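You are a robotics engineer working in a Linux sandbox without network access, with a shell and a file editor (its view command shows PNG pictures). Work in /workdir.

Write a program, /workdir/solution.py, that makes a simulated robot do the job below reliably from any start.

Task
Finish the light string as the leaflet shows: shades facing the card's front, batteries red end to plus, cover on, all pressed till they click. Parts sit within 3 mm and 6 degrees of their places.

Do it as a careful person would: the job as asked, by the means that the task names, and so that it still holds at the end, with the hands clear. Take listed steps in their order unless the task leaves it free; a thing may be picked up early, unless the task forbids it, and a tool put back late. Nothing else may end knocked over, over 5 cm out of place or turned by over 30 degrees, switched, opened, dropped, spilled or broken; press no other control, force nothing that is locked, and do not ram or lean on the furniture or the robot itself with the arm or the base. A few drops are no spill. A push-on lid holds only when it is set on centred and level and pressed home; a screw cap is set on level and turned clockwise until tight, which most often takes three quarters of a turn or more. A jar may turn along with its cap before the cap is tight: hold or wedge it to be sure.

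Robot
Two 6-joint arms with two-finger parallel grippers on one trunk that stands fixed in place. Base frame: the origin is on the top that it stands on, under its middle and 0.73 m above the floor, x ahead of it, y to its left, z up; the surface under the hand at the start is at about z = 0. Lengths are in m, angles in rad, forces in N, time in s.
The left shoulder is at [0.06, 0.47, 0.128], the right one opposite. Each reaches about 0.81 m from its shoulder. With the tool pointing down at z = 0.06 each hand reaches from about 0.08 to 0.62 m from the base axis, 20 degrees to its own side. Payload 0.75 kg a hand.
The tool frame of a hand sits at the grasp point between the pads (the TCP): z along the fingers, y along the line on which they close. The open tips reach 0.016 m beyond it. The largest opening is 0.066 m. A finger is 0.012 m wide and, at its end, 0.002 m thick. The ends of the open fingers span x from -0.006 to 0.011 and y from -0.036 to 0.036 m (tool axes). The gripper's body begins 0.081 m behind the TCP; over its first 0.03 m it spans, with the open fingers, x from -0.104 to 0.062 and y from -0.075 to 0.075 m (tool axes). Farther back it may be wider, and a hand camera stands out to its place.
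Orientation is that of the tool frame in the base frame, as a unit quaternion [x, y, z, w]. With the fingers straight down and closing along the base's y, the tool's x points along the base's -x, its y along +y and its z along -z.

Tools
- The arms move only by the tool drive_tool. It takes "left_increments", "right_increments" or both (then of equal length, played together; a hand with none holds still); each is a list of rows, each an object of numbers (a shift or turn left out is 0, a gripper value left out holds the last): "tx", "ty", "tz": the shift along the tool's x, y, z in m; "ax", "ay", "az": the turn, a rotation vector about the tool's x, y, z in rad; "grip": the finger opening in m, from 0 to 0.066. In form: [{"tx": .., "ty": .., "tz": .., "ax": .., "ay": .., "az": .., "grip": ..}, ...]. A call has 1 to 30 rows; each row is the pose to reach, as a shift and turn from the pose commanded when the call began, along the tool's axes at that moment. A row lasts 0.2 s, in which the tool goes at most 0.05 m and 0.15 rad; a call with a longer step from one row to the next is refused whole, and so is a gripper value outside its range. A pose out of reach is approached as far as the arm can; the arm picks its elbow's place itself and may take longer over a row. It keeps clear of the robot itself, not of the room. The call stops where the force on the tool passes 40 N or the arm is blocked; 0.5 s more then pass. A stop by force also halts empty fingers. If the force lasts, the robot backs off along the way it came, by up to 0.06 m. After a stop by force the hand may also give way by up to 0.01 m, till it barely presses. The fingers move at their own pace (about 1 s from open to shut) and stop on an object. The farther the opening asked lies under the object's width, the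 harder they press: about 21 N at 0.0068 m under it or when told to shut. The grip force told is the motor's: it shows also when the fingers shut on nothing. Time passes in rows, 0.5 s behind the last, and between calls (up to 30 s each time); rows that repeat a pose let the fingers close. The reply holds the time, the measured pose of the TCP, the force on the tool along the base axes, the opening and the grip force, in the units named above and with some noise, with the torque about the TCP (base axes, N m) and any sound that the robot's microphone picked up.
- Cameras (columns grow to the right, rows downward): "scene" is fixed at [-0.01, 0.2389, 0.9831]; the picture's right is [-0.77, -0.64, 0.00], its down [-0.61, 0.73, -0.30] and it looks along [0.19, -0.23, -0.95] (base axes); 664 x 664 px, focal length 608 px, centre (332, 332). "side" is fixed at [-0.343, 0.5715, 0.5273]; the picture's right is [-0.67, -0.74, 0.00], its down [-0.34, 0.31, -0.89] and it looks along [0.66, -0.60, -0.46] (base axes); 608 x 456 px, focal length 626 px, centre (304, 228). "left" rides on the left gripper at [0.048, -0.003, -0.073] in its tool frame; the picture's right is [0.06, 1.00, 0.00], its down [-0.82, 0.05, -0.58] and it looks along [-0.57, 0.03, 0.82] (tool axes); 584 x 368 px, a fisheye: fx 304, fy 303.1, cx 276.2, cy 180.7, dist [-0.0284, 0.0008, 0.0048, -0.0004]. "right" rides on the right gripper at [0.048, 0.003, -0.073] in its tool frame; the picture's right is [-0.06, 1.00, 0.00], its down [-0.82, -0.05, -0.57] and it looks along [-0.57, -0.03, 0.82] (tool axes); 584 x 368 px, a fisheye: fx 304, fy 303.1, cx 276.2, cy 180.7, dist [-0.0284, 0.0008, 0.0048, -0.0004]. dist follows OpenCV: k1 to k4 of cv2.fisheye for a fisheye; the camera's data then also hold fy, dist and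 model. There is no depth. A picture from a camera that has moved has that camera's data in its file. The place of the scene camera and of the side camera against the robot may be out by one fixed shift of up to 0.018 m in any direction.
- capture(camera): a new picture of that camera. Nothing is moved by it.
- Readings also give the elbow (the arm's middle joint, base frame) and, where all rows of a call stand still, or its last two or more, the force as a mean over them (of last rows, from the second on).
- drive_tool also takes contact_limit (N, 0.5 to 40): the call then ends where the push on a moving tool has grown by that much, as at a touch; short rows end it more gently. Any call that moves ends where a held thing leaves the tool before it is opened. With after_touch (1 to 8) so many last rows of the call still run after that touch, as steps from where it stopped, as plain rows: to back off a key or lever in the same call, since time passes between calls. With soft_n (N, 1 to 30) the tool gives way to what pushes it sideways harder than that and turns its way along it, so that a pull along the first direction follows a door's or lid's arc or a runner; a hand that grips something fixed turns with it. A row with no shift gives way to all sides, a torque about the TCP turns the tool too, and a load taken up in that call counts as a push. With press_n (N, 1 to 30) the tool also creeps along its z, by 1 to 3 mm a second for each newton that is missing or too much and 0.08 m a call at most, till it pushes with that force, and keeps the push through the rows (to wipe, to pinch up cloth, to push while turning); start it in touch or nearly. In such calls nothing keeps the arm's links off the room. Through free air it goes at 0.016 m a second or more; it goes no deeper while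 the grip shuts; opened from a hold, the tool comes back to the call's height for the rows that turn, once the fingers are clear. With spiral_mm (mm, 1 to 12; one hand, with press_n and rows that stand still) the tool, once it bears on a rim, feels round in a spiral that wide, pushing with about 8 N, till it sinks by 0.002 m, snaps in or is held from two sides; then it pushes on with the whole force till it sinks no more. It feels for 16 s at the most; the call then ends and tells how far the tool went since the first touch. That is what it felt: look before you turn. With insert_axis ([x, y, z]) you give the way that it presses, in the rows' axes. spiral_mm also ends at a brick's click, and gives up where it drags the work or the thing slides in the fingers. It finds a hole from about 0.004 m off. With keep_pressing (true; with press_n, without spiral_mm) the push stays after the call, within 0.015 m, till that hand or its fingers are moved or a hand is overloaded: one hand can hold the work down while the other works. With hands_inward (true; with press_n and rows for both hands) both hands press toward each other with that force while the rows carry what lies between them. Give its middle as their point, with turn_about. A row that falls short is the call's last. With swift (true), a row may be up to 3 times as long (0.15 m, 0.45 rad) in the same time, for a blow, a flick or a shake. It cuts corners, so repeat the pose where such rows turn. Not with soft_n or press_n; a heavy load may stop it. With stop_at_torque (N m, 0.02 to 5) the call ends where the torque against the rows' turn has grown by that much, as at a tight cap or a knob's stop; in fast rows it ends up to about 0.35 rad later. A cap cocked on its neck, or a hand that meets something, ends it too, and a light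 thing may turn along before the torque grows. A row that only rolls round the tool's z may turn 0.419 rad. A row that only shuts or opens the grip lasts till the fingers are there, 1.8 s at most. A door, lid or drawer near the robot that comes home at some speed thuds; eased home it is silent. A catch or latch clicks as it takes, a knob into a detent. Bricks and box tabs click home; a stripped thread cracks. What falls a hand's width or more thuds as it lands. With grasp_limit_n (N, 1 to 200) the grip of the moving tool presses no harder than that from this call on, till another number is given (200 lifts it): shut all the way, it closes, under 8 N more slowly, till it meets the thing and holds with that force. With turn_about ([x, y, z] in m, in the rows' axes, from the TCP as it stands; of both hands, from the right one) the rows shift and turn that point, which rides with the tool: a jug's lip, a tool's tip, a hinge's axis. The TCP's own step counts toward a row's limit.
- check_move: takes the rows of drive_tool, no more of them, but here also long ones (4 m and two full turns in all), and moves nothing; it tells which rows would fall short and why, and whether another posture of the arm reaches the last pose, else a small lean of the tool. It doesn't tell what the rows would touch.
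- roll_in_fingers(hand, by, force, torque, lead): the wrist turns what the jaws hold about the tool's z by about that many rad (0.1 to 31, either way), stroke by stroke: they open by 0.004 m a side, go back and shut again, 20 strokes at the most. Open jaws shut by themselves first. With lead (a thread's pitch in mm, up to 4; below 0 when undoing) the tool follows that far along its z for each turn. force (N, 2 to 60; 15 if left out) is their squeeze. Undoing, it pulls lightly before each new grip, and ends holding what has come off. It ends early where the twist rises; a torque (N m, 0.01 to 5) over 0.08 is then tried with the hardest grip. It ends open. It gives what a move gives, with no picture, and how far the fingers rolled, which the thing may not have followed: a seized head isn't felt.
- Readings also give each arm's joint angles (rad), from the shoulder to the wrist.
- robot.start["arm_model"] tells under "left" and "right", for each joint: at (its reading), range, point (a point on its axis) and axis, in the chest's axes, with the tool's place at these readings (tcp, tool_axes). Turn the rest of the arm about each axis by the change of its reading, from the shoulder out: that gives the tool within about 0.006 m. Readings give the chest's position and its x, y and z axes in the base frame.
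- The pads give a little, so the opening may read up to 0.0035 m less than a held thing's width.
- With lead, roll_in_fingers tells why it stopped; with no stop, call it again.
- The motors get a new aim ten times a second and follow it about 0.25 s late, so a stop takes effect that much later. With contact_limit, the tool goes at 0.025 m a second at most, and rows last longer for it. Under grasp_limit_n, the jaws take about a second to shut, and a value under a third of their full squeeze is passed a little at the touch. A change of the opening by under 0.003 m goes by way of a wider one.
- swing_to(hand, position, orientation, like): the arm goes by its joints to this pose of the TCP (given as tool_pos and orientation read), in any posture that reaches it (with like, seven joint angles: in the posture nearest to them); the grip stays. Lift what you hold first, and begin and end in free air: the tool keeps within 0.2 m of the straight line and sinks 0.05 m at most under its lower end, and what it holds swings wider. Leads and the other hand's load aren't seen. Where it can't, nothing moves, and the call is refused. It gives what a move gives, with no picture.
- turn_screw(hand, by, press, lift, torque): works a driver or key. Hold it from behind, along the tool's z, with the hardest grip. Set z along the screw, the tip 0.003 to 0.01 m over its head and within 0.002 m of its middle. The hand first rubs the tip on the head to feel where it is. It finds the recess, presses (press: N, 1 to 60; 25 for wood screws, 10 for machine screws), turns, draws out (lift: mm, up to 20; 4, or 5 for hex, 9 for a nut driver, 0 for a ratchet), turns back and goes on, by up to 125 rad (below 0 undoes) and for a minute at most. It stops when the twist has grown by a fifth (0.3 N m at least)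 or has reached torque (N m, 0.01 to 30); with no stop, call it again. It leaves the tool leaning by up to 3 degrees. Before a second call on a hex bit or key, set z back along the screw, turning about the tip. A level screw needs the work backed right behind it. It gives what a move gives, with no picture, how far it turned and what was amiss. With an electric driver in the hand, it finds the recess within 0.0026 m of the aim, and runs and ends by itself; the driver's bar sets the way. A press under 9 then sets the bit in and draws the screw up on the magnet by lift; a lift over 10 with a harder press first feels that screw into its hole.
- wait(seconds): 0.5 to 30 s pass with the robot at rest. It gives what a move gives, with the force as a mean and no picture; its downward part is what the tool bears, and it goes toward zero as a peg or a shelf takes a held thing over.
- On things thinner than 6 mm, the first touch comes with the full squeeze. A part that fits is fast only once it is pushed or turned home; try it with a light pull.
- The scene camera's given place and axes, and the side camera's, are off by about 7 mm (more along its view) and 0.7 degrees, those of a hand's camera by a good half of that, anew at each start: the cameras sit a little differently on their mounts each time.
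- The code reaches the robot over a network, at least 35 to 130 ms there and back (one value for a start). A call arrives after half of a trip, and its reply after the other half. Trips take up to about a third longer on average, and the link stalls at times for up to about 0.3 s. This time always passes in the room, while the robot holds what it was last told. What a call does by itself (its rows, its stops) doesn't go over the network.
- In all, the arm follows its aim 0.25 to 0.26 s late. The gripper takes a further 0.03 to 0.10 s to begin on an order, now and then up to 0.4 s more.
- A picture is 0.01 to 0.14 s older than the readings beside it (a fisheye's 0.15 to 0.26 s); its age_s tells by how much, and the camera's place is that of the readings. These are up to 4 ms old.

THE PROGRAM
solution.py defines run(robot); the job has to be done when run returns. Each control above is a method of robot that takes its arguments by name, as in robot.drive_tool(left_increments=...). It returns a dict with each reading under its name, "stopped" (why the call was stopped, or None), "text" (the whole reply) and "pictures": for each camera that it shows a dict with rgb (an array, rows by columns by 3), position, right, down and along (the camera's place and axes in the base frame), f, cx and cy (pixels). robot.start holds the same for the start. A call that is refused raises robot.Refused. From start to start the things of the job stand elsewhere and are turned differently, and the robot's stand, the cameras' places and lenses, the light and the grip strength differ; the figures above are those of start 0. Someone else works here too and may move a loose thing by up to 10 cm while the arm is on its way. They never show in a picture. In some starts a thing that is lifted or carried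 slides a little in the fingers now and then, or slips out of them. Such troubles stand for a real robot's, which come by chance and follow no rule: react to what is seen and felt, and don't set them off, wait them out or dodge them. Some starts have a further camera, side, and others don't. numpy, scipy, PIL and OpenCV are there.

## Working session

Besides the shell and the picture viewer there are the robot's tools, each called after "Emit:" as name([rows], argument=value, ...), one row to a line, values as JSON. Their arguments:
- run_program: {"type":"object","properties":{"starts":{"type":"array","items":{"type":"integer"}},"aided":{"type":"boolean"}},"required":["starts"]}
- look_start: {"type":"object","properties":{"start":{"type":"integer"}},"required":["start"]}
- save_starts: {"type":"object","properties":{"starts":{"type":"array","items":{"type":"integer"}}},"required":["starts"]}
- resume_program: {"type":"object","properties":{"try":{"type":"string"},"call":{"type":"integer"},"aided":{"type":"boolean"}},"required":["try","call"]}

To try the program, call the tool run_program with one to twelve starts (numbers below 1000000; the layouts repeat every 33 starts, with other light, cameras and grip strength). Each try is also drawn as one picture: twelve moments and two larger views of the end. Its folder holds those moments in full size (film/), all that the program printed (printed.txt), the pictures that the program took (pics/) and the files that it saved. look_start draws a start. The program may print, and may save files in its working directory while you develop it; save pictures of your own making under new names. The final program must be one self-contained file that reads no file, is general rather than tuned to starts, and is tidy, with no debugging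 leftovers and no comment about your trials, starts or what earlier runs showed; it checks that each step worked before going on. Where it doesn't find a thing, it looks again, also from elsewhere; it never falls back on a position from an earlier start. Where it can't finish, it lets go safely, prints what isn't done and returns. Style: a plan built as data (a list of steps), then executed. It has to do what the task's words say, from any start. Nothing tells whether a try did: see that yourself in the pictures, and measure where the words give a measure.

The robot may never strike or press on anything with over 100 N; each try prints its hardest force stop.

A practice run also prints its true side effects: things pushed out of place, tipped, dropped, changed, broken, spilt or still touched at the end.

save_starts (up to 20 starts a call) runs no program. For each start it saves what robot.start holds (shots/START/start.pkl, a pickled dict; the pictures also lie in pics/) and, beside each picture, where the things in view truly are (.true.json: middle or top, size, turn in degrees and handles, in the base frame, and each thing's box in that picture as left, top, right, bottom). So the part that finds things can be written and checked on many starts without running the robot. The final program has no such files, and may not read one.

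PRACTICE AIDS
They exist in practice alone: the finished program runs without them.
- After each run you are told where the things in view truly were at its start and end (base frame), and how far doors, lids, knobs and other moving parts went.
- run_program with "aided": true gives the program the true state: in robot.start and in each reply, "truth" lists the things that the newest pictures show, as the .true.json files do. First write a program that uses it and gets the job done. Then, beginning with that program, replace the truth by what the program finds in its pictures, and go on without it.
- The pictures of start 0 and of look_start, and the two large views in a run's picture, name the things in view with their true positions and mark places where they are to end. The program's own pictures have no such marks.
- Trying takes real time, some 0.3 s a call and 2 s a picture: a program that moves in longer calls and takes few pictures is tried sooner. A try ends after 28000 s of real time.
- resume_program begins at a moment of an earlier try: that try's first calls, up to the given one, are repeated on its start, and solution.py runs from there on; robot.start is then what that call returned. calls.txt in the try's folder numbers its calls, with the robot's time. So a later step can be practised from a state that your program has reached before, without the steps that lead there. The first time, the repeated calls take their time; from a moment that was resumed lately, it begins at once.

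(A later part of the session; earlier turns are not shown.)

```bash
cd /workdir; cat src/c_card.py src/d_arm.py
```

```text
# ---------------------------------------------------------------- the card

CARD_TOP = 0.012
CARD_FIELD = np.array([0.057, 0.187])  # half sizes of the dark field inside the orange border
RING_RADIUS = 0.017
BULBS = np.array([[-0.022 * (-1) ** k, 0.160 - 0.046 * k, 0.0] for k in range(6)])  # x runs from the front back
BOX = np.array([0.0, -0.1385, 0.0])
CARD_ENDS = np.array([[0.035, 0.168, 0.0], [-0.047, -0.176, 0.0]])  # a bare spot at each end
PRINT_COLOURS = (is_orange, is_white, is_purple, is_red)


def card_edges():
    """Points on the rims of the rings, the border and the plus label: normals toward the dark field, colour numbers."""
    round_ = flat(np.arange(48) * np.pi / 24)
    parts = [(bulb + RING_RADIUS * round_, round_, k % 3) for k, bulb in enumerate(BULBS)]
    for middle, half, sense, colour in ((0.0, CARD_FIELD, -1, 0), (-0.178, (0.0242, 0.006), 1, 3)):
        points, outward = rectangle(half, 0.003)
        parts.append((points + [0, middle, 0], sense * outward, colour))
    points, outward = (np.vstack([part[i] for part in parts]) for i in (0, 1))
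    return points, np.cross(UP, outward), outward, np.concatenate([[k] * len(p) for p, _, k in parts])


CARD_EDGES = card_edges()


def match_card(view, card, span, yaws, scales=(1.0,), cell=0.003):
    """The card near a guess, from a match of its colours seen from above. Returns its pose and its apparent scale."""
    points, colour, seen = view.from_above(card.p, 0.21 + span, cell)
    dark = is_navy(colour)
    layers = np.dstack([test(colour) & seen & ~dark for test in PRINT_COLOURS[:3]] + [dark & seen]).astype(np.float32)
    margin = round(span / cell)
    square = points[margin:-margin, margin:-margin] - card.p
    best = (0.0, card, 1.0)
    for yaw in card.yaw + np.asarray(yaws):
        for scale in scales:
            x = square @ turn(UP * yaw) / scale
            inner = (abs(x[..., :2]) < CARD_FIELD).all(-1)
            rim = (abs(x[..., :2]) < CARD_FIELD + 0.012).all(-1) & ~inner
            pattern = inner[..., None] * [-0.3, -0.3, -0.3, 0.1] + rim[..., None] * [0, 0, 0, -0.5]
            for k, bulb in enumerate(BULBS):
                d = np.linalg.norm(x - bulb, axis=-1)
                pattern[d < RING_RADIUS] = [0, 0, 0, -0.5]
                pattern[(d < RING_RADIUS) & (d > 0.010), k % 3] = 1
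            response = cv2.matchTemplate(layers, pattern.astype(np.float32), cv2.TM_CCORR)
            _, score, _, (j, i) = cv2.minMaxLoc(response / scale ** 2)
            if score > best[0]:
                best = (score, upright(card.p + [(i - margin) * cell, (j - margin) * cell, 0], yaw), scale)
    return best[1:]


def track_card(view, card, sigma, reaches, coloured=True):
    """Fits the camera's pose to the card's edges. Returns it with the count of edge points and their information.

    From afar the border is too thin to show its colour; unless coloured, any edge of the dark field counts.
    """
    points, tangents, outward, colours = CARD_EDGES
    points, tangents, outward = card @ points, tangents @ card.R.T, outward @ card.R.T
    pose = view.pose

    def printed(c):
        return np.stack([test(c) for test in PRINT_COLOURS])[colours, np.arange(len(points))]

    for reach in reaches:
        u, n = view.normals(points, tangents, outward, pose)
        found, w = view.edges(u, n, reach, brightness, 9, printed if coloured else None, is_navy)
        seen = (w > 0) & view.shows(u - 2 * n)
        pose, e, info = refine(pose, lambda at: ((view.pixels(points[seen], at) - found[seen]) * n[seen]).sum(1),
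                               view.pose, sigma, reach / 5, 3)
    return pose, int((abs(e) < 0.7).sum()), info


# ---------------------------------------------------------------- the arms

JOINTS = [0, 1, 3, 4, 5, 6]
PLAY = np.array([4.0, 1.3, 7.5, 2.4, 1.3, 3.8]) * 1e-3  # rad by which a joint's friction holds it behind its aim
PLAY_PER_REACH = np.array([0, 0.023, 0, 0, 0, 0])  # and more of that for each metre from the shoulder
ERROR_SIZES = np.array([0.008, 0.008, 0.008, 0.025, 0.025, 0.04]  # the joints' zeros
                       + [0.006] * 2  # sag of shoulder and elbow
                       + [0.006, 0.006, 0.02] + [0.02, 0.02, 0.006]  # turn and shift of the arm's foot
                       + [0.008] * 2 + [0.0015] * 2)  # tilt and shift of the fingers on the wrist
OPEN = 0.066
TOUCH, BUMP = 4.5, 15.0  # N upward on the tool: at a touch, and where it has run into something
PAD_X, TIP_Z = 0.0032, 0.0168  # the middle of the fingertips in the tool frame
FINGER_TIP = np.array([[0.0081, 0.0, TIP_Z], [-0.0016, 0.0, TIP_Z], [0.0081, 0.0021, TIP_Z]])
FINGER_EDGES = (  # start, direction, outward side, stretch and count for the outline's straight edges
    (FINGER_TIP[0], [-1, 0, 0], [0, 0, 1], (0.0012, 0.0085), 6),
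    (FINGER_TIP[1], [-0.168, 0, -1], [-1, 0, 0], (0.002, 0.045), 14),
    (FINGER_TIP[2], [0.238, 0.305, -1], [0, 1, 0.3], (0.002, 0.020), 14))


def finger_edges(width):
    points, tangents, outward = [], [], []
    for mirror in ([1, -1, 1], [1, 1, 1]):
        for start, way, out, stretch, count in FINGER_EDGES:
            points.append((start + [0, width / 2, 0] + np.linspace(*stretch, count)[:, None] * way) * mirror)
            tangents.append(np.tile(np.multiply(way, mirror), (count, 1)))
            outward.append(np.tile(np.multiply(out, mirror), (count, 1)))
    return np.vstack(points), np.vstack(tangents), np.vstack(outward)


class Arm:
    """One arm: its kinematics, its aim, and the estimate of where it truly is for what it reads."""

    def __init__(self, robot, name):
        self.robot, self.name = robot, name
        self.model = robot.start["arm_model"][name]
        self.chest = np.array(robot.start["chest position"])
        self.shoulder = self.chest + self.model["point"][1]
        self.sense = self.model["axis"][0][2]
        self.limits = np.array(self.model["range"])[JOINTS]
        self.clicks = 0  # the catches heard to take, less those heard to let go
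        self.leeway = 0.004  # how far inside its reach the hand works
        self.note(robot.start)
        self.aim, self.bias = self.q.copy(), np.zeros(6)
        self.camera = Camera(robot, name)
        self.lens = self.nominal = self.read.inv() @ self.camera.first.given
        self.errors, self.sightings = np.zeros(len(ERROR_SIZES)), []
        self.load = None  # the part in the fingers, with its pose in the tool frame

    # kinematics of the readings

    def chain(self, q):
        """The tool's pose for these joint readings, and the joints' axes and places."""
        moved, axes, places = Pose(np.eye(3), self.chest), [], []
        for j, angle in zip(JOINTS, q):
            axis, point = unit(np.array(self.model["axis"][j])), np.array(self.model["point"][j])
            axes.append(moved.R @ axis)
            places.append(moved @ point)
            R = turn(axis * (angle - self.model["at"][j]))
            moved = moved @ Pose(R, point - R @ point)
        u, _, vt = np.linalg.svd(np.array(self.model["tool_axes"]).T)
        return moved @ Pose(u @ vt, np.array(self.model["tcp"])), np.array(axes), np.array(places)

    def jacobian(self, q):
        pose, axes, places = self.chain(q)
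        return pose, np.vstack([axes.T, np.cross(axes, pose.p - places).T])

    def solve(self, pose, q):
        """Joint readings near q for a read pose, or None if it is out of reach."""
        for _ in range(30):
            now, J = self.jacobian(q)
            miss = pose.minus(now)
            if abs(miss).max() < 1e-6:
                return q
            step = np.linalg.solve(J.T @ J + 1e-6 * np.eye(6), J.T @ miss)
            q = q + step / max(1, abs(step).max() / 0.4)
        return None

    def note(self, reply):
        self.read = Pose(Rotation.from_quat(reply[self.name + "_orientation"]).as_matrix(),
                         np.array(reply[self.name + "_tool_pos"]))
        rough = np.array(reply[self.name + "_joint angles"])[JOINTS]
        exact = self.solve(self.read, rough)
        self.q = rough if exact is None else exact
        self.width = reply[self.name + "_gripper_width"]
        self.force = np.array(reply[self.name + "_force"])
        heard = " ".join(line for line in reply["text"].splitlines() if line.startswith("heard"))
        self.clicks += heard.count("snap") + heard.count("click") - heard.count("pop")

    # from readings to the truth

    def error_terms(self, q):
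        """The true tool's turn and shift for each unit of the errors listed in ERROR_SIZES."""
        pose, J = self.jacobian(q)
        sag = J[:, 1:3] * J[5, 1:3] / 0.3
        base = np.eye(6)
        base[3:, :3] = np.cross(np.eye(3), pose.p - self.shoulder).T
        return np.hstack([J, sag, base, np.kron(np.eye(2), pose.R[:, :2])])

    def true(self, read=None, q=None):
        read, q = (self.read, self.q) if read is None else (read, q)
        return read.nudged(self.error_terms(q) @ self.errors)

    @property
    def foot(self):
        """Where the arm stands on the table."""
        return (self.shoulder + self.errors[11:14]) * [1, 1, 0]

    def strained(self, q):
        """Whether the wrist is close over the arm's own foot, or the arm is swung far back or nearly stretched."""
        wrist = self.true(self.chain(q)[0], q) @ [0, 0, -0.12]
        return np.linalg.norm((wrist - self.foot)[:2]) < 0.125 or abs(q[0]) > 2.0 or q[2] < 0.55

    def joints_for(self, pose):
        """The joint readings, with the elbow up, at which the tool truly is at this pose; or None."""
        bearing = heading(pose.p - self.foot)
        q = np.array([self.sense * bearing, 0.0, 1.6, 0.0, 1.5, self.sense * wrap(bearing - pose.yaw)])
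        for _ in range(3):
            if q is not None:
                off = self.error_terms(q) @ self.errors
                q = self.solve(Pose(turn(-off[:3]) @ pose.R, pose.p - off[3:]), q)
        inside = q is not None and (q > self.limits[:, 0] + 0.03).all() and (q < self.limits[:, 1] - 0.03).all()
        return q if inside else None

    def reach(self, pose):
        """The same for a pose that the hand has to get to."""
        q = self.joints_for(pose)
        if q is None:
            raise Trouble(f"the {self.name} hand does not reach {np.round(pose.p, 3)}")
        return q

    def learn(self, read, q, seen, info):
        """Takes in that the tool was seen at one pose while it read another; nearby sightings count most."""
        self.sightings.append((q, self.error_terms(q), seen.minus(read), np.linalg.inv(info + np.eye(6))))
        normal, right = np.diag(1 / ERROR_SIZES ** 2), np.zeros(len(ERROR_SIZES))
        for age, (then, terms, off, spread) in enumerate(reversed(self.sightings)):
            scatter = np.array([0.003] * 3 + [0.0007] * 3) * (0.3 + min(2 * np.linalg.norm(then - q), 1) + 0.1 * age)
            weight = np.linalg.inv(spread + np.diag(scatter ** 2))
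            normal += terms.T @ weight @ terms
            right += terms.T @ weight @ off
        self.errors = np.linalg.solve(normal, right)

    def find_fingers(self, view):
        """Finds the camera's true place on the hand from the outline of the open fingers."""
        view.clear[:] = 1
        points, tangents, outward = finger_edges(self.width)
        _, n = view.normals(points, tangents, outward, self.nominal)
        shifts = np.stack(np.meshgrid(*[np.arange(-0.014, 0.0141, 0.001)] * 3), -1).reshape(-1, 3)
        u = view.pixels(points - shifts[:, None], self.nominal)
        shade = cv2.GaussianBlur(np.log(brightness(view.rgb) + 15), (0, 0), 1.2)
        contrast = (view.sample(u + 2.5 * n, shade) - view.sample(u - 2.5 * n, shade)).clip(-0.3, 0.7).mean(1)
        lens = self.nominal.shifted(shifts[contrast.argmax()])
        for reach in (5, 3, 2):
            u, n = view.normals(points, tangents, outward, lens)
            found, w = view.edges(u, n, reach, lambda c: -brightness(c), 15)
            lens, e, _ = refine(lens, lambda at: w * ((view.pixels(points, at) - found) * n).sum(1),
                                self.nominal, [0.003] * 3 + [0.01] * 3, reach / 4)
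        if (w * (abs(e) < 0.7)).mean() < 0.75:
            return False
        self.lens = lens
        return True

    def finger_mask(self, view):
        """1 where the picture is clear of the fingers."""
        mask = np.ones(view.rgb.shape[:2], np.uint8)
        s = np.linspace(0, 1, 12)[:, None]
        outline = np.array([FINGER_TIP[1] + [-0.0126, 0, -0.075], FINGER_TIP[1], FINGER_TIP[0], FINGER_TIP[2],
                            FINGER_TIP[2] + [0.0095, 0.0122, -0.04], [0.02, 0.06, -0.03], [-0.03, 0.06, -0.07]])
        outline = np.vstack([a + s * (b - a) for a, b in zip(outline, np.roll(outline, -1, 0))])
        for mirror in ([1, -1, 1], [1, 1, 1]):
            u = view.pixels((outline + [0, self.width / 2, 0]) * mirror, self.lens)
            cv2.fillPoly(mask, [u.round().astype(np.int32)], 0)
        return cv2.erode(mask, np.ones((3, 3), np.uint8)).astype(np.float32)

    def look(self):
        view = self.camera.look()
        view.clear = self.finger_mask(view)
        view.read = view.given @ self.nominal.inv()
        q = self.solve(view.read, self.q)
        view.q = self.q if q is None else q
        view.pose = self.true(view.read, view.q) @ self.lens
        return view

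    # motion

    def rows(self, poses, grip=None):
        """Rows that lead through these read poses."""
        back, rows, turned = self.chain(self.aim)[0].inv(), [], np.zeros(3)
        for pose in poses:
            step = back @ pose
            short = rotvec(step.R)
            turned = min(short, short - 2 * np.pi * unit(short), key=lambda v: np.linalg.norm(v - turned))
            rows.append(dict(zip(("tx", "ty", "tz", "ax", "ay", "az"), map(float, np.r_[step.p, turned]))))
            if grip is not None:
                rows[-1]["grip"] = float(grip)
        return rows

    def permits(self, path):
        """Whether the robot finds the way through these joint readings in reach, and clear of itself."""
        rows = self.rows([self.chain(q + self.bias)[0] for q in path])
        return "fall short" not in self.robot.check_move(**{self.name + "_increments": rows})["text"]

    def drive(self, aims, grip=None, touching=False):
        """Plays joint aims, one a row, and comes to rest; learns in free air how far the joints sag."""
        before, aimed = self.q, self.aim
        rows = self.rows([self.chain(aim)[0] for aim in aims], grip)
        reply = self.robot.drive_tool(**{self.name + "_increments": rows + 2 * rows[-1:]})
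        self.note(reply)
        moved = self.q - before
        if reply["stopped"] or "out of reach" in reply["text"]:
            self.aim, self.bias = self.q.copy(), np.zeros(6)
            self.leeway += 0 if reply["stopped"] else 0.002
            raise Trouble(f"the {self.name} hand was stopped: {reply['stopped'] or 'out of reach'}")
        self.aim = np.array(aims[-1])
        if not touching and self.force[2] > BUMP:
            raise Trouble(f"the {self.name} hand has run into something")
        if not touching and self.force[2] < 1.5 * TOUCH:
            lag, play = self.aim - self.q, self.play(self.q)
            self.bias = np.where(moved * np.sign(self.aim - aimed) > 0.004, lag - play * np.sign(moved),
                                 np.clip(self.bias, lag - 1.5 * play, lag + 1.5 * play))

    def play(self, q):
        return PLAY + PLAY_PER_REACH * np.linalg.norm((self.chain(q)[0].p - self.shoulder)[:2])

    def lead(self, q, start=None):
        """The aim that brings the joints to rest at q, past their friction."""
        way = q - (self.q if start is None else start)
        return q + self.bias + self.play(q) * np.clip(way / 0.001, -1, 1)

    def path(self, start, goal, pace=0.035):
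        """Joint readings along a straight line of the tool, which turns the way its wrist allows; or None."""
        a, b = self.chain(start)[0], self.chain(goal)[0]
        swing = self.sense * ((goal[0] - goal[5]) - (start[0] - start[5]))
        tilt = rotvec(turn(-UP * swing) @ b.R @ a.R.T)
        count = int(np.ceil(max(np.linalg.norm(b.p - a.p) / pace, (abs(swing) + np.linalg.norm(tilt)) / 0.125, 1)))
        path = [start]
        for s in np.arange(1, count + 1) / count:
            q = self.solve(Pose(turn(UP * swing * s) @ turn(tilt * s) @ a.R, a.p + s * (b.p - a.p)), path[-1])
            if q is None or (q < self.limits[:, 0]).any() or (q > self.limits[:, 1]).any():
                return None
            path.append(q)
        return path if abs(path[-1] - goal).max() < 0.1 else None

    def follow(self, path, grip=None):
        for first in range(0, len(path) - 1, 24):
            part = path[first:first + 25]
            self.drive([self.lead(b, a) for a, b in zip(part, part[1:])], grip)

    def go(self, pose, grip=None, pace=0.025, tolerance=None):
        """Moves the true tool straight to a pose; with a tolerance (m), corrects until it rests that near."""
        goal = self.reach(pose)
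        path = self.path(self.q, goal, pace)
        if path is None:
            raise Trouble(f"the {self.name} hand has no straight way to {np.round(pose.p, 3)}")
        self.follow(path, grip)
        if tolerance:
            self.settle(goal, tolerance)

    def tip_jacobian(self):
        J = self.jacobian(self.q)[1]
        J[3:] += np.cross(J[:3].T, self.read.R[:, 2] * TIP_Z).T
        return J

    def settle(self, goal, tolerance, tries=6):
        """Corrects the fingertips' place, leaving stiff joints alone where the wrist can make up for them."""
        weights = np.array([0.04, 0.04, 0.06, 1, 1, 0.4]) / tolerance
        for _ in range(tries):
            A = self.tip_jacobian() * weights[:, None]
            miss = A @ (goal - self.q)
            if np.linalg.norm(miss) < 1:
                break
            for free in ([4], [3, 4], [3, 4, 5], [0, 3, 4, 5], [0, 1, 3, 4, 5], [0, 2, 3, 4, 5], range(6)):
                step = np.zeros(6)
                step[free] = np.linalg.lstsq(A[:, free], miss, rcond=None)[0]
                if np.linalg.norm(A @ step - miss) < 0.7:
                    break
            self.drive([np.where(step != 0, self.lead(self.q + step), self.aim)])

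    def lower(self, goal, force, light=None, step=0.002, beyond=0.035, free=None):
        """Steps down toward a pose, held in line by the wrist, until a click is heard or the push reaches the force.

        Higher above the goal than light (m), a mere touch ends it. The push counts from the reading free, or else
        from that after the first steps. Then the hand stops pushing, without rising. Returns the height left.
        """
        height = left = self.true().p[2] - goal.p[2]
        origin, start, rest = self.reach(goal.shifted(UP * height)), self.q, self.aim
        trim, lag, clicks, astray = np.zeros(6), self.aim - self.q, self.clicks, False
        for count in range(90):
            height -= 0 if astray and count % 3 else step
            if height < -beyond:
                break
            way = self.reach(goal.shifted(UP * height)) - origin
            aim = np.where([0, 1, 1, 0, 1, 0], self.lead(start + way, start + way - 1e3 * way), rest + way)
            self.drive([aim + trim], touching=True)
            miss = goal @ [0, 0, TIP_Z] - self.true() @ [0, 0, TIP_Z]
            left, aside = -miss[2], np.linalg.norm(miss[:2])
            if count == 1 and free is None:
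                free = self.force[2]
            push = 0 if free is None else self.force[2] - free
            if self.clicks > clicks or push > (TOUCH if light and left > light else force):
                break
            if push < TOUCH / 3:
                lag = self.aim - self.q
            steering = push < TOUCH and (not light or left > light + 0.003)
            astray = steering and light and aside > 0.001
            if steering and aside > 0.0004:
                trim[3:5] += 0.7 * np.linalg.solve(self.tip_jacobian()[3:5, 3:5], miss[:2])
                trim = trim.clip(-0.03, 0.03)
        self.drive([self.q + lag], touching=True)
        return left

    def nudge(self, step):
        """Turns some joints back, past their friction, while the others stay just as they are held."""
        past = self.aim + 2 * self.play(self.q) * np.sign(step)
        shares = np.linspace(0, 1, 4 + int(abs(step).max() / 0.13))[1:]
        self.drive([past + share * step for share in shares], touching=True)

    def budge(self, shift):
        """Shifts the fingertips a little, either up or level, without the elbow, whose friction throws them aside."""
        joints, step = [1, 4] if shift[2] > 0.001 else [3, 4], np.zeros(6)
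        step[joints] = np.linalg.lstsq(self.tip_jacobian()[3:, joints], shift, rcond=None)[0]
        self.nudge(step)

    def roll(self, angle):
        """Turns the hanging hand about the vertical by its last joint alone."""
        self.nudge(np.eye(6)[5] * -self.sense * angle)

    def ease(self):
        self.drive([self.q + self.bias], touching=True)

    def grip(self, width):
        self.drive([self.aim], width, touching=True)
```

```bash
cd /workdir; cat src/e_parts.py
```

```text
# ---------------------------------------------------------------- the parts

LYING = 1.68  # the tilt of a shade that lies on its side
REACHES = (16, 8, 4, 2, 2)  # pixels over which a part's edges are sought, round by round
TIPPED = 0.7  # the tilt beyond which a part does not fall back onto its underside


def lathe(profile, count=60):
    """Points on a body of revolution about z, from (radius, height) pairs in mm."""
    round_ = flat(np.arange(count) * 2 * np.pi / count)
    return np.vstack([r * round_ + z * UP for r, z in profile]) / 1000


def rod(radius, start, end):
    """Points on a cylinder that lies on the table along y, in mm."""
    return lathe([(radius, start), (radius, end)])[:, [0, 2, 1]] + UP * radius / 1000


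def block(x, y, low, high):
    return np.array([[i * x, j * y, z] for i in (-1, 1) for j in (-1, 1) for z in (low, high)]) / 1000


@dataclass
class Edge:
    """Points on an edge of a part, with tests for the colours on its two sides."""
    points: np.ndarray
    tangents: np.ndarray
    outward: np.ndarray
    inside: object
    outside: object = None
    facing: tuple = (-1, 1)  # it counts where the cosine between outward and the way to the camera is in this range


def rim(x, y, z, outside, facing=(-1, 1)):
    """The edge round a level rectangle of the cover, in mm."""
    points, outward = rectangle((x, y), 2.0)
    return Edge((points + UP * z) / 1000, np.cross(UP, outward), outward, is_green, outside, facing)


def band(radius, y, sense, inside, outside):
    """The upper part of a circle round the battery, in mm."""
    round_ = flat(np.linspace(0.8, np.pi - 0.8, 15))[:, [0, 2, 1]]
    outward = np.tile([0, sense, 0], (len(round_), 1))
    return Edge((radius * round_ + [0, y, 7]) / 1000, np.cross(round_, outward), outward, inside, outside)


def socket(colour):
    """The edge of the hole in a shade's underside."""
    round_ = flat(np.arange(30) * np.pi / 15)
    return Edge(0.0065 * round_, np.cross(UP, round_), -round_, colour)


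def is_ghostly(c):
    """How much less yellow than the table around it each place of a view from above is, from 0 to 1."""
    plain = is_plain(c)
    blue = np.log((c[..., 2] + 3) / (c[..., 1] + 3))
    plain &= abs(blue - np.median(blue[plain])) < 0.11 if plain.any() else False
    around = cv2.blur(blue * plain, (41, 41)) / (cv2.blur(plain.astype(np.float32), (41, 41)) + 1e-3)
    return plain * ((blue - around) / 0.04).clip(0, 1)


@dataclass(eq=False)
class Kind:
    """A kind of part. Its frame lies in the middle of its underside and is parallel to the card's once it is fitted."""
    name: str
    count: int
    pieces: list  # convex pieces: points, and a colour test if their outline is sought
    marks: list  # patches seen from above: colour test, place along y, half length, half width (none if round)
    level: float  # the height of those patches
    period: float  # the turn after which it is as good as before; 0 if any turn is
    waist: float  # the height at which it is gripped
    depth: float  # the place of that grip along the tool's z
    widths: tuple  # its width there, in the grip for fitting it and across that
    side: float = 0.0  # the hand's yaw against the part in the grip for fitting it
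    leeway: tuple = (0.0,)  # the turns from that grip with which it can still be fitted
    grips: tuple = (0.0,)  # the turns from that grip with which it can be lifted
    rolls: tuple = (0.0,)  # the sideways leans of the hand that make no difference to that grip
    lookalikes: tuple = ()  # the turns at which its patches look the same, unless they are round
    tilts: tuple = (0.0,)  # the tilts at which it can rest on the table
    stray: list = ()  # other patches that it may show after a fall
    profile: list = ()  # (radius, height) in mm of a shade's body
    face: list = ()  # dark ovals on the -x side: bearing and half width in degrees, height and half height in mm
    seams: list = ()  # edges that are not on the pieces' outlines
    faint: bool = False  # whether it stands out little from the table
    glossy: bool = False  # whether sheen makes it look narrower than it is
    rest: float = 0.0  # the height of the rack in which it comes

    def __post_init__(self):
        self.cloud = np.vstack([points for points, _ in self.pieces])
        self.extent = abs(self.cloud).max(0)

    def width(self, yaw):
        """Its width between fingers that are turned by yaw from the grip for fitting it."""
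        return np.dot(self.widths, np.abs([np.cos(yaw), np.sin(yaw)])) if self.lookalikes else self.widths[0]

    def squared(self, yaw):
        """What becomes of that turn as the fingers shut, and turn flat sides to lie against them."""
        return yaw - wrap(yaw, np.pi) if self.lookalikes and abs(np.sin(yaw)) < 0.9 else yaw

    def grasp(self, yaw=0.0, pitch=0.0, roll=0.0, along=0.0):
        """The tool's pose in the part's frame; with no turns it is the grip for fitting the part.

        It may be shifted along the part's axis. A low part is gripped higher by as much as a leaning hand dips.
        """
        dip = 0.005 * abs(np.sin(pitch)) + 0.016 * abs(np.sin(roll)) - (TIP_Z - self.depth) * (1 - np.cos(pitch))
        place = [0, 0, self.waist + along] if self.profile else [0, along, self.waist + dip]
        tool = hanging(place, self.side + yaw, pitch, roll)
        return tool.shifted(-tool.R @ [PAD_X, 0, self.depth])

    def hides(self, points, eye):
        """Which of these points a shade's body hides from the eye, all in its own frame."""
        if not self.profile:
            return np.zeros(len(points), bool)
        radii, heights = np.array(self.profile).T / 1000
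        way = points[:, None] + unit(eye - points)[:, None] * np.arange(0.003, 0.04, 0.002)[:, None]
        return (np.linalg.norm(way[..., :2], axis=-1) < np.interp(way[..., 2], heights, radii, 0, 0) - 0.0015).any(1)

    def resting(self, R, point):
        """Its pose when it is turned by R and rests on a floor, with its waist over this point of the floor."""
        return Pose(R, point - (R @ UP) * self.waist * [1, 1, 0] - UP * (self.cloud @ R[2]).min())


PUMPKIN_BODY = [(11.8, 0.3), (14.7, 2.3), (17.9, 6.3), (19.5, 10.4), (20, 15.9), (19.5, 21.9), (17.9, 26.5),
                (15.9, 29.6), (13.7, 31.8), (10, 33)]
GHOST_BODY = [(17.9, 0), (16.4, 8), (15.7, 20), (15, 32), (14.4, 35), (13.2, 37.7), (11.5, 40.2), (9.4, 42.3), (5, 44)]
CAULDRON_BODY = [(12.8, 0), (15.3, 2), (17.3, 5.5), (18.7, 10), (19, 15), (18.6, 29), (18.4, 30.5)]
FACED = dict(period=2 * np.pi, leeway=np.radians([0, 15, -15, 30, -30]), grips=np.radians(np.arange(0, 360, 15)))

PUMPKIN = Kind("pumpkin", 2, [(lathe(PUMPKIN_BODY), is_orange), (lathe([(2.8, 31.7), (2.6, 38.8)]), is_olive)],
               [(is_orange, 0, 0.018, None)], level=0.018, waist=0.017, depth=0.006, widths=(0.040, 0.040),
               profile=PUMPKIN_BODY, seams=[socket(is_orange)], tilts=(0, LYING, 2.58),
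               face=[(-26, 10, 21, 3), (26, 10, 21, 3), (0, 30, 9, 2)], **FACED)
GHOST = Kind("ghost", 2, [(lathe(GHOST_BODY), is_white)],
             [(is_ghostly, 0, 0.013, None)], level=0.031, waist=0.022, depth=0.006, widths=(0.032, 0.032),
             profile=GHOST_BODY, seams=[socket(is_white)], tilts=(0, LYING), stray=[(is_white, 0, 0.015, None)],
             face=[(-20, 8, 29, 3), (20, 8, 29, 3), (0, 9, 20, 3)], faint=True, **FACED)
CAULDRON = Kind("cauldron", 2, [(lathe(CAULDRON_BODY), is_purple), (lathe([(14.7, 30), (14.7, 30.8)]), is_lime)],
                [(is_lime, 0, 0.014, None)], level=0.031, period=0, waist=0.017, depth=0.006, widths=(0.038, 0.038),
                profile=CAULDRON_BODY, seams=[socket(is_purple)], tilts=(0, LYING, np.pi),
                stray=[(is_purple, 0, 0.018, None)])
BATTERY = Kind("battery", 2, [(rod(7, -10.4, 25), is_blue), (rod(7, -24, -10.4), is_red)],
               [(is_blue, 0.007, 0.017, 0.006), (is_red, -0.018, 0.006, 0.006)], level=0.011, period=2 * np.pi,
               waist=0.007, depth=0.0098, widths=(0.014, 0.05), side=-np.pi / 2, leeway=(0, np.pi), grips=(0, np.pi),
               rolls=(0, 0.1, -0.1, 0.2, -0.2), lookalikes=(0,), rest=0.004, glossy=True,
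               seams=[band(6.3, 25, 1, is_blue, unless(is_blue)), band(7, -10.4, -1, is_blue, is_red),
                      band(6.8, -23.8, -1, is_red, unless(is_red))])
COVER = Kind("cover", 1, [(block(29.5, 31.5, 0, 9), None), (block(5, 16, 20.9, 21), None)],
             [(is_green, 0, 0.030, 0.029)], level=0.008, period=np.pi, waist=0.016, depth=0.0105, widths=(0.010, 0.032),
             side=-np.pi / 2, grips=np.radians([0, 90, 15, -15, 30, -30, 45, -45]), lookalikes=(0, np.pi / 2),
             seams=[rim(29.5, 31.5, 9, None, (-1, 0.3)), rim(29.5, 31.5, 9, is_green, (0.3, 1)),
                    rim(29.5, 31.5, 0, unless(is_green), (0.3, 1)), rim(5, 16, 9, is_green, (0.2, 1)),
                    rim(4.7, 15.7, 20.8, is_green)])
KINDS = (PUMPKIN, GHOST, CAULDRON, BATTERY, COVER)


def spot(view, kind, marks, middle, half, cell=0.002):
    """What has these marks of a kind of part in a square of the table: (score from 0 to 1, pose), best first."""
    points, colour, seen = view.from_above([middle[0], middle[1], kind.level], half, cell)
    ticks = np.arange(-28, 29) * cell
    x, y = np.meshgrid(ticks, ticks, indexing="ij")
    layers = [(mark[0](colour) * seen).astype(np.float32) for mark in marks]
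    yaws = [0.0] if marks[0][3] is None else np.arange(0, kind.period, np.pi / 24)
    responses = np.ones((len(yaws),) + seen.shape, np.float32)
    for response, yaw in zip(responses, yaws):
        across, along = x * np.cos(yaw) + y * np.sin(yaw), y * np.cos(yaw) - x * np.sin(yaw)
        for layer, (_, place, length, width) in zip(layers, marks):
            out = (np.hypot(x, y) - length if width is None
                   else np.maximum(abs(along - place) - length, abs(across) - width))
            inner, band = out < 0, (out > 0.004) & (out < 0.014)
            np.minimum(response, cv2.filter2D(layer, -1, inner / inner.sum() - 1.5 * band / band.sum()), out=response)
    best = responses.max(0)
    peaks = np.argwhere((best == cv2.dilate(best, np.ones((13, 13), np.uint8))) & (best > 0.2))
    found = []
    for i, j in sorted(peaks, key=lambda ij: -best[tuple(ij)]):
        pose = upright([*points[i, j, :2], kind.rest], yaws[responses[:, i, j].argmax()])
        if all(np.linalg.norm(pose.p - other.p) > 0.02 for _, other in found):
            found.append((float(best[i, j]), pose))
    return found


def outline(view, cloud, pose):
    """Points on a convex piece's outline in the part's frame, with tangents and outward directions."""
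    eye, middle = pose.inv() @ view.pose.p, cloud.mean(0)
    axes = np.linalg.svd((middle - eye)[None])[2]
    seen = (cloud - eye) @ axes.T
    seen = seen[:, 1:] / abs(seen[:, :1])
    hull = cv2.convexHull((seen * 1000).astype(np.float32), returnPoints=False)[:, 0]
    hull = np.r_[hull, hull[0]]
    run = np.r_[0, np.cumsum(np.linalg.norm(np.diff(seen[hull], axis=0), axis=1))]
    at = np.linspace(0, run[-1], int(np.clip(run[-1] * view.f[0] / 3, 24, 120)), endpoint=False)
    before, points, after = (np.stack([np.interp(at + d, run[:-1], c, period=run[-1]) for c in cloud[hull[:-1]].T], 1)
                             for d in (-0.003, 0, 0.003))
    return points, unit(after - before), unit(points - middle)


def edges_shown(view, kind, pose):
    """The edges of a part that a camera can see: the outlines of its pieces, and its seams."""
    eye = pose.inv() @ view.pose.p
    for cloud, test in kind.pieces:
        if test:
            points, tangents, outward = outline(view, cloud, pose)
            sides = (abs(tangents[:, 1]) > 0.95) & (np.arange(len(points)) % 2 == 0)
            yield Edge(points, tangents, outward, test), sides if kind.glossy else ~kind.hides(points, eye), kind.glossy
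    for edge in kind.seams:
        facing = (edge.outward * unit(eye - edge.points)).sum(1)
        yield edge, (facing >= edge.facing[0]) & (facing < edge.facing[1]) & ~kind.hides(edge.points, eye), False


def fit_outline(view, kind, guess, sigma, reaches):
    """Fits a part's pose to its edges. Returns it with the share of the edges in view that was found."""
    pose = guess
    for reach in reaches:
        matches, in_view = [], 0
        for edge, used, blurred in edges_shown(view, kind, pose):
            u, n = view.normals(pose @ edge.points, edge.tangents @ pose.R.T, edge.outward @ pose.R.T)
            found, w = view.edges(u, n, reach + 2 * blurred, tint, 4 if kind.faint else 6, edge.inside, edge.outside)
            matches.append([column[used & (w > 0)] for column in (edge.points, found, n, np.full(len(u), blurred))])
            in_view += (used & view.shows(u + 3 * n) & view.shows(u - 3 * n)).sum()
        points, found, n, blurred = (np.concatenate(column) for column in zip(*matches))
        if len(points) < 10:
            return guess, 0.0

        def residuals(at):
            e = ((view.pixels(at @ points) - found) * n).sum(1)
            return np.where(blurred, 0.4 * (e - e @ blurred / max(blurred.sum(), 1)), e)

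        pose, e, _ = refine(pose, residuals, guess, sigma, max(reach / 4, 1.0), 3)
    return pose, (abs(e) < 1.2).sum() / max(in_view, 30)


def ways_to_lie(view, kind, seen, floors):
    """Poses in which a fallen part may lie on these floors, where a view shows its marks at the seen pose."""
    if kind.profile:
        ways = [(turn(UP * a) @ turn([0, tilt, 0]), along) for tilt in kind.tilts for along in (0, -0.009, 0.009)
                for a in np.linspace(0, 2 * np.pi, 1 + int(12 * np.sin(tilt)), endpoint=False)]
    else:
        leans = [0 * UP, *(0.35 * flat(seen.yaw + np.arange(4) * np.pi / 2))]
        ways = [(turn(lean) @ seen.spun(a).R, 0) for lean in leans for a in kind.lookalikes]
    pixel = view.pixels([*seen.p[:2], kind.level])
    for floor, (R, along) in product(floors, ways):
        pose = kind.resting(R, UP * floor)
        middle = pose @ (UP * (min(kind.waist, kind.level) + along))
        yield pose.shifted(view.on_level(pixel, middle[2]) - middle)


def fit_fallen(views, kind, starts, expected, possible):
    """The best possible fit to the views, the newest last; being upright and near the expected pose count for it."""
    sigma = [0.04, 0.04, 0.2, 0.01, 0.01, 0.001] if kind.profile else [0.2, 0.2, 0.2, 0.01, 0.01, 0.008]
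    best, most = None, 0.45
    for start in starts:
        pose, share = fit_outline(views[-1], kind, start, sigma, REACHES)
        if share > 0.45 and possible(pose) and views[-1].shows(views[-1].pixels(pose @ kind.cloud)).mean() > 0.75:
            score = 0.05 * (pose.tilt < 0.3) - 1.5 * max(np.linalg.norm(pose.p - expected.p) - 0.04, 0)
            for view in views:
                pose, share = fit_outline(view, kind, pose, sigma, (12, 6, 3, 2))
                score += share / len(views)
            if score > most:
                best, most = pose, score
    return best


def unwrap(view, kind, pose):
    """A shade's side by height and degree from its -x side: heights in mm, darkness, and how squarely it is seen."""
    radii, heights = np.array(kind.profile).T
    z = np.arange(4, heights.max() - 3, 0.5)
    r = np.interp(z, heights, radii)
    round_ = -flat(np.radians(np.arange(360)))
    points = pose @ ((r[:, None, None] * round_ + z[:, None, None] * UP) / 1000)
    normals = unit(round_ - np.gradient(r, z)[:, None, None] * UP) @ pose.R.T
    at = view.pixels(points)
    weight = ((normals * unit(view.pose.p - points)).sum(-1) - 0.12).clip(0, 0.4) * view.shows(at)
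    light = view.sample(at)[..., 0] + 5
    plain = cv2.morphologyEx(light, cv2.MORPH_CLOSE, np.ones((21, 31), np.uint8))
    return z, ((0.85 - light / plain) / 0.3).clip(0, 1), weight


def find_face(view, kind, pose):
    """Turns a shade's pose about its axis to match the face. Returns it with how much of a face shows, from 0 to 1."""
    z, dark, weight = unwrap(view, kind, pose)
    bearing = wrap(np.arange(360), 360)
    face = np.any([np.hypot((bearing - b) / db, (z[:, None] - h) / dh) < 1 for b, db, h, dh in kind.face], 0)
    face = cv2.GaussianBlur(face.astype(np.float32), (1, 0), 0, sigmaY=2)

    def overlap(a, b):
        return np.fft.irfft(np.fft.rfft(a) * np.fft.rfft(b).conj()).sum(0)

    gain = overlap(2 * weight * dark, face) - overlap(weight, face ** 2)
    best = gain.argmax()
    near = np.arange(best - 6, best + 7)
    top = (gain[near % 360] - 0.85 * gain[best]).clip(0) + 1e-9
    return pose.spun(np.radians(top @ near / top.sum())), gain[best] / overlap(weight, face ** 2).max()
```

```bash
cd /workdir; cat src/f_room.py src/h_plan.py
```

```text
# ---------------------------------------------------------------- the room

LEAN = 0.47  # of the leaflet
SHEET = np.array([[0, 1, 0], [np.sin(LEAN), 0, np.cos(LEAN)]])  # its directions: to the left and up
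COLUMNS = (0.15, 0.05, -0.05, -0.15)  # of its pictures
LEAFLET_INK = [*product(COLUMNS, [0.193]), (0.155, 0.04), (0.055, 0.04), (-0.05, 0.07), (-0.15, 0.068)]
LEAFLET_BLANK = [*product(COLUMNS, (0.16, 0.228, 0.105)), (-0.05, 0.035), (-0.15, 0.035)]
LEAFLET_BARS = (  # its pictures of the card: the place of the middle, half sizes and slant
    *(((y, v), (0.0435, 0.0098), 0.138) for y, v in zip(COLUMNS, (0.198, 0.195, 0.191, 0.195))),
    ((-0.0515, 0.075), (0.0435, 0.0098), 0.138), ((-0.152, 0.070), (0.046, 0.0148), 0.0))
TABLE_END = 0.615  # from the card's middle to the right; a wall may stand there
TWINE = 0.037  # the radius of the ball


def match_leaflet(view, card):
    """The rough pose of the middle of the leaflet's lower edge, from where it is printed and where blank."""
    light = brightness(view.rgb)
    ink = (light < 0.75 * cv2.morphologyEx(light, cv2.MORPH_CLOSE, np.ones((41, 41), np.uint8))).astype(np.float32)
    strokes = [np.array([(y + d, v) for y, v in marks for d in (-0.032, -0.016, 0, 0.016, 0.032)]) @ SHEET
               for marks in (LEAFLET_INK, LEAFLET_BLANK)]
    places = np.mgrid[0.07:0.3:0.004, -0.25:0.25:0.008, 0:1].reshape(3, -1).T + card.p * [1, 1, 0]
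    best = (0.0, upright(places[0] * [1, 0, 0]))
    for yaw in np.radians(np.arange(-24, 25, 2)):
        inked, blank = (view.sample(view.pixels(places[:, None] + s @ turn(UP * yaw).T), ink).mean(1) for s in strokes)
        score = inked - 1.5 * blank
        if score.max() > best[0]:
            best = (score.max(), upright(places[score.argmax()], yaw))
    return best[1]


def track_leaflet(view, guess):
    """Fits the leaflet's pose to the edges of its pictures."""
    points, tangents, outward = [], [], []
    for middle, half, slant in LEAFLET_BARS:
        rim, out = (x @ turn(UP * slant).T for x in rectangle(half, 0.004))
        points.append((rim[:, :2] + middle) @ SHEET)
        tangents.append(np.cross(UP, out)[:, :2] @ SHEET)
        outward.append(out[:, :2] @ SHEET)
    points, tangents, outward, pose = np.vstack(points), np.vstack(tangents), np.vstack(outward), guess
    for reach in (9, 5, 3, 2):
        u, n = view.normals(pose @ points, tangents @ pose.R.T, outward @ pose.R.T)
        found, w = view.edges(u, n, reach, lambda c: -brightness(c), 20)
        pose, _, _ = refine(pose, lambda at: w * ((view.pixels(at @ points) - found) * n).sum(1),
                            guess, [1e-5, 1e-5, 0.03, 0.006, 0.006, 1e-5], reach / 4)
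    return pose


def finger_points(width):
    """Points on the outside of the fingers, in the tool frame."""
    return np.array([[x, side * (width / 2 + y), TIP_Z - back] for back in np.arange(0, 0.061, 0.01) for side in (-1, 1)
                     for x in (-0.0016 - 0.168 * back, 0.0081 + 0.238 * back) for y in (0, 0.0021 + 0.305 * back)])


def body_points():
    """Points on the outside of the gripper's body, in the tool frame."""
    corners = np.array([[-0.104, 0.03], [-0.04, 0.075], [0.025, 0.075], [0.065, 0.03]])
    corners = np.vstack([corners, corners[::-1] * [1, -1]])
    ring = np.vstack([a + s * (b - a) for a, b in zip(corners, np.roll(corners, -1, 0)) for s in (0, 0.25, 0.5, 0.75)])
    return np.vstack([np.c_[ring, np.full(len(ring), z)] for z in (-0.075, -0.115)])


BODY = body_points()


@dataclass(eq=False)
class Part:
    kind: Kind
    pose: Pose
    score: float = 1.0  # how sure it is that this is such a part
    studied: bool = False  # whether a hand camera has measured its place
    turned: bool = False  # whether it is known which way it is turned
    clicked: bool = False
    cramped: bool = False  # whether it has to be gripped with next to no room round the fingers
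    misses: int = 0  # how often the fingers shut on something else where it lies
    views: tuple = ()  # the last views of it where it lies

    def __post_init__(self):
        self.spotted = self.pose  # where it first seemed to be

    @property
    def tipped(self):
        return self.pose.tilt > TIPPED and bool(self.kind.profile)

    def lies_at(self, seat):
        off = seat.inv() @ self.pose
        askew = abs(wrap(off.yaw, self.kind.period)) if self.kind.lookalikes else 0
        return np.linalg.norm(off.p[:2]) < 0.003 and off.p[2] < 0.008 and max(off.tilt, askew) < 0.13

    def solid(self):
        x, y, top = self.kind.extent
        if self.tipped:
            middle = self.pose @ (UP * top / 2)
            return upright(middle), (0, 0), np.hypot(x, top / 2), middle[2] + x
        top += self.pose.p[2] + y * np.sin(self.pose.tilt)
        return (self.pose, (0, 0), x, top) if self.kind.profile else (self.pose, (x, y), 0, top)


class Room:
    """What is known of the table: the card, the leaflet, the parts, and how near a hand would come to them."""

    def __init__(self, card, leaflet):
        self.card, self.leaflet = card, leaflet
        self.loose, self.fitted, self.mistaken = [], [], []
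        self.fallen = set()  # the kinds of which a part may lie anywhere, and any way up
        self.holder = (card, (0.077, 0.207), 0, CARD_TOP + 0.002)
        mast = upright([0, 0, 0])
        self.fixtures = [self.holder, (card @ upright(BOX), (0.0265, 0.0285), 0, CARD_TOP + 0.017),
                         (mast, (0, 0), 0.05, 0.07), (mast, (0, 0), 0.025, 1.0)]
        self.fixtures += [(card @ upright(bulb), (0, 0), 0.006, CARD_TOP + 0.027) for bulb in BULBS]

    @staticmethod
    def gaps(points, solid):
        """Distances from an upright solid, given by pose, half sizes, rounding and the height of its top."""
        pose, half, radius, top = solid
        x = abs((points - pose.p) @ turn(UP * pose.yaw))[:, :2] - half
        side, over = np.linalg.norm(x.clip(0), axis=1) + x.max(1).clip(None, 0) - radius, points[:, 2] - top
        return np.where((side > 0) & (over > 0), np.hypot(side, over), np.maximum(side, over))

    def bounds(self, points):
        """Distances from the leaflet and the table's end."""
        x, y, z = (self.leaflet.inv() @ points).T
        leaflet = np.max([z * np.sin(LEAN) - x * np.cos(LEAN), abs(y) - 0.21, z - 0.265, x - 0.2], 0) - 0.005
        return np.minimum(leaflet, points[:, 1] - self.card.p[1] + TABLE_END)

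    def solids(self, arm, but=None):
        base = [(upright(arm.foot), (0, 0), radius, top) for radius, top in ((0.11, 0.02), (0.08, 0.06), (0.055, 0.25))]
        return self.fixtures + base + [part.solid() for part in self.loose + self.fitted if part is not but]

    def clearance(self, arm, q, width, but=None, bounds_only=False):
        """How near the hand, its load and the elbow come to anything at these joint readings."""
        tool = arm.true(arm.chain(q)[0], q)
        body = tool @ BODY
        points = np.vstack([body, tool @ finger_points(width)])
        if arm.load and not bounds_only:
            points = np.vstack([points, tool @ arm.load.pose @ arm.load.kind.cloud[::7]])
        bearing = arm.sense * q[0]
        elbow = arm.foot + 0.4 * UP + (0.3 * np.sin(q[1]) - 0.018) * flat(bearing)
        least = self.bounds(np.vstack([points, elbow + 0.04 * flat(bearing + np.array([-1, 1]) * np.pi / 2)])).min()
        least = min(least, body[:, 2].min())
        if bounds_only:
            return least
        return min(least, *(self.gaps(points, solid).min() for solid in self.solids(arm, but)))

    def allows(self, arm, tool, width=OPEN, margin=0.008, **options):
        q = arm.joints_for(tool)
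        return q is not None and not arm.strained(q) and self.clearance(arm, q, width, **options) > margin

    def without_fitted(self, view, kind):
        """A view in which the fitted parts of a kind are hidden."""
        view = copy(view)
        view.clear = view.clear.copy()
        for part in self.fitted:
            if part.kind is kind:
                view.hide(part.pose @ kind.cloud)
        return view

    def sightings(self, view, kind, middle, half, least):
        """Parts of this kind that a view seems to show in a square of the table; on the card only after a fall."""
        fallen = kind in self.fallen
        spots = spot(view, kind, kind.marks, middle, half)
        if fallen and kind.stray:
            spots += spot(view, kind, kind.stray, middle, half)
        return [Part(kind, pose, score) for score, pose in spots
                if score > least and self.on_table(pose)
                and (fallen or (pose.p[0] > -0.01 and self.from_holder(pose) > -0.005))]

    def on_table(self, pose):
        return pose.p[0] > -0.08 and pose.p[1] < self.card.p[1] + TABLE_END and self.bounds(pose.p[None])[0] > -0.02

    def find_twine(self, view, middle, half):
        """Adds the ball of twine to what the hands keep clear of, if a view shows it. Returns whether it does."""
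        points, colour, seen = view.from_above([*middle[:2], TWINE], half, 0.002)
        tan = binary_fill_holes(binary_opening(is_tan(colour) & seen, np.ones((3, 3))))
        _, labels, stats, _ = cv2.connectedComponentsWithStats(tan.astype(np.uint8))
        areas = stats[:, cv2.CC_STAT_AREA] * 0.002 ** 2
        for label in np.flatnonzero((areas > 0.85 * np.pi * TWINE ** 2) & (areas < 2.2 * np.pi * TWINE ** 2)):
            patch = points[labels == label] * [1, 1, 0]
            short, long = 2 * np.sqrt(np.linalg.eigvalsh(np.cov(patch[:, :2].T)))
            pose = upright(patch.mean(0))
            oval = areas[label] > 0.85 * np.pi * short * long and long < 1.8 * short
            if oval and self.on_table(pose) and self.from_holder(pose) > TWINE:
                self.fixtures.append((pose, (0, 0), TWINE + 0.003, 2 * TWINE + 0.003))
                return True
        return False

    def from_holder(self, pose):
        """The level distance from the card's holder; below 0 over it."""
        return self.gaps(pose.p[None] * [1, 1, 0], self.holder)[0]

    def floors(self, pose):
        """The heights on which a fallen part may rest there."""
        return (0.0,) if self.from_holder(pose) > 0.035 else (0.0, CARD_TOP, 2 * CARD_TOP)

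    def lose(self, kind):
        """Notes that a part of this kind has fallen."""
        self.fallen.add(kind)
        self.mistaken = []

    def count(self, kind):
        return sum(part.kind is kind for part in self.loose + self.fitted)

    def lacks(self, kind):
        """Whether a part of this kind has to be sought: no loose one is known, or a fallen one isn't."""
        astray = kind in self.fallen and self.count(kind) < kind.count
        return astray or all(part.kind is not kind for part in self.loose)

    def take_stock(self, view, middle, half):
        """Adds the parts that a view shows and that aren't known yet."""
        view.hide(self.leaflet @ (np.mgrid[-0.22:0.23:0.04, 0:0.31:0.03].reshape(2, -1).T @ SHEET))
        seen = [part for kind in KINDS
                for part in self.sightings(self.without_fitted(view, kind), kind, middle, half, 0.45)]
        for part in sorted(seen, key=lambda part: -part.score):
            missing = self.count(part.kind) < part.kind.count
            taken = self.loose + [other for other in self.mistaken if other.kind is part.kind]
            if missing and all(np.linalg.norm((other.pose.p - part.pose.p)[:2]) > 0.025 for other in taken):
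                self.loose.append(part)

    def routes(self, arm, goal, width):
        """Joint readings along clear ways to the goal: straight, or by way of a free place to turn."""
        need = min(0.012, *(self.clearance(arm, q, width) - 0.002 for q in (arm.q, goal)))
        ways, strained = [[]], arm.strained(arm.q) or arm.strained(goal)
        bearings = arm.sense * np.array([(arm.q[0] + goal[0]) / 2, arm.q[0], goal[0]])
        for bearing, radius in product(bearings, (0.3, 0.24, 0.38)):
            ways.append(hanging(arm.foot + radius * flat(bearing) + 0.14 * UP, bearing))
        for way in ways:
            stops = [arm.q, goal]
            if way:
                hub = arm.joints_for(way)
                if hub is None:
                    continue
                stops[1:1] = [np.r_[hub[:5], q[5]] for q in stops]
            legs = [arm.path(a, b) for a, b in zip(stops, stops[1:])]
            if all(legs) and all((strained or not arm.strained(q)) and self.clearance(arm, q, width) > need
                                 for leg in legs for q in leg):
                yield [arm.q] + [q for leg in legs for q in leg[1:]]


# ---------------------------------------------------------------- the plan

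@dataclass
class Way:
    """How a kind of part is fitted. Heights count from where it sits in the end."""
    survey: tuple  # a shift from there to where the hand's camera sees enough of the card
    aim: tuple  # a shift from there to where it goes in most easily
    hover: float  # the height from which it is lowered step by step
    entered: float  # the height under which it has found its way
    force: float  # the most with which the grip pushes it
    push: float = 0.0  # the most with which the fingertips then press on it, if they do
    opening: float = 0.0  # how far the fingers open as they let go, if there is little room


ONTO_BULB = Way((0.025, 0, 0), (-0.0007, 0, 0), hover=0.030, entered=0.0105, force=14)
INTO_BOX = Way((0, -0.03, 0), (0, -0.0007, 0), hover=0.021, entered=0.008, force=5, push=16, opening=0.022)
ONTO_BOX = Way((0, -0.03, 0), (-0.0005, -0.0005, 0), hover=0.014, entered=0.004, force=8, push=22)

PLAN = [
    ("find the card and the parts", Job.survey, ()),
    *((f"fit a {kind.name} on bulb {k + 1}", Job.fit, (kind, BULBS[k] + UP * 0.004, ONTO_BULB))
      for first, kind in enumerate((PUMPKIN, GHOST, CAULDRON)) for k in (first, first + 3)),
    ("fit the rear battery", Job.fit, (BATTERY, BOX + [0.015, 0, 0.0025], INTO_BOX)),
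    ("fit the front battery", Job.fit, (BATTERY, BOX + [-0.015, 0, 0.0025], INTO_BOX)),
    ("fit the cover", Job.fit, (COVER, BOX + UP * 0.0105, ONTO_BOX)),
    ("see that the card lies in its holder", Job.seat_card, ()),
]
ATTEMPTS = 5


def attempt(job, name, action, arguments=()):
    """Runs one action and tells whether it worked; no failure may keep the hands from being made free."""
    try:
        action(job, *arguments)
        return True
    except Exception as trouble:
        print(f"{name}: {trouble}")
        return False


def run(robot):
    job = Job(robot)
    steps = list(PLAN)
    while steps:
        for _ in range(ATTEMPTS):
            if attempt(job, *steps[0]):
                print("done:", steps.pop(0)[0])
                break
            any(attempt(job, "make the hands free", Job.recover) for _ in range(ATTEMPTS))
        else:
            break
    attempt(job, "take the hands away", Job.stand_clear)
    for name, _, _ in steps:
        print("NOT DONE:", name)
```

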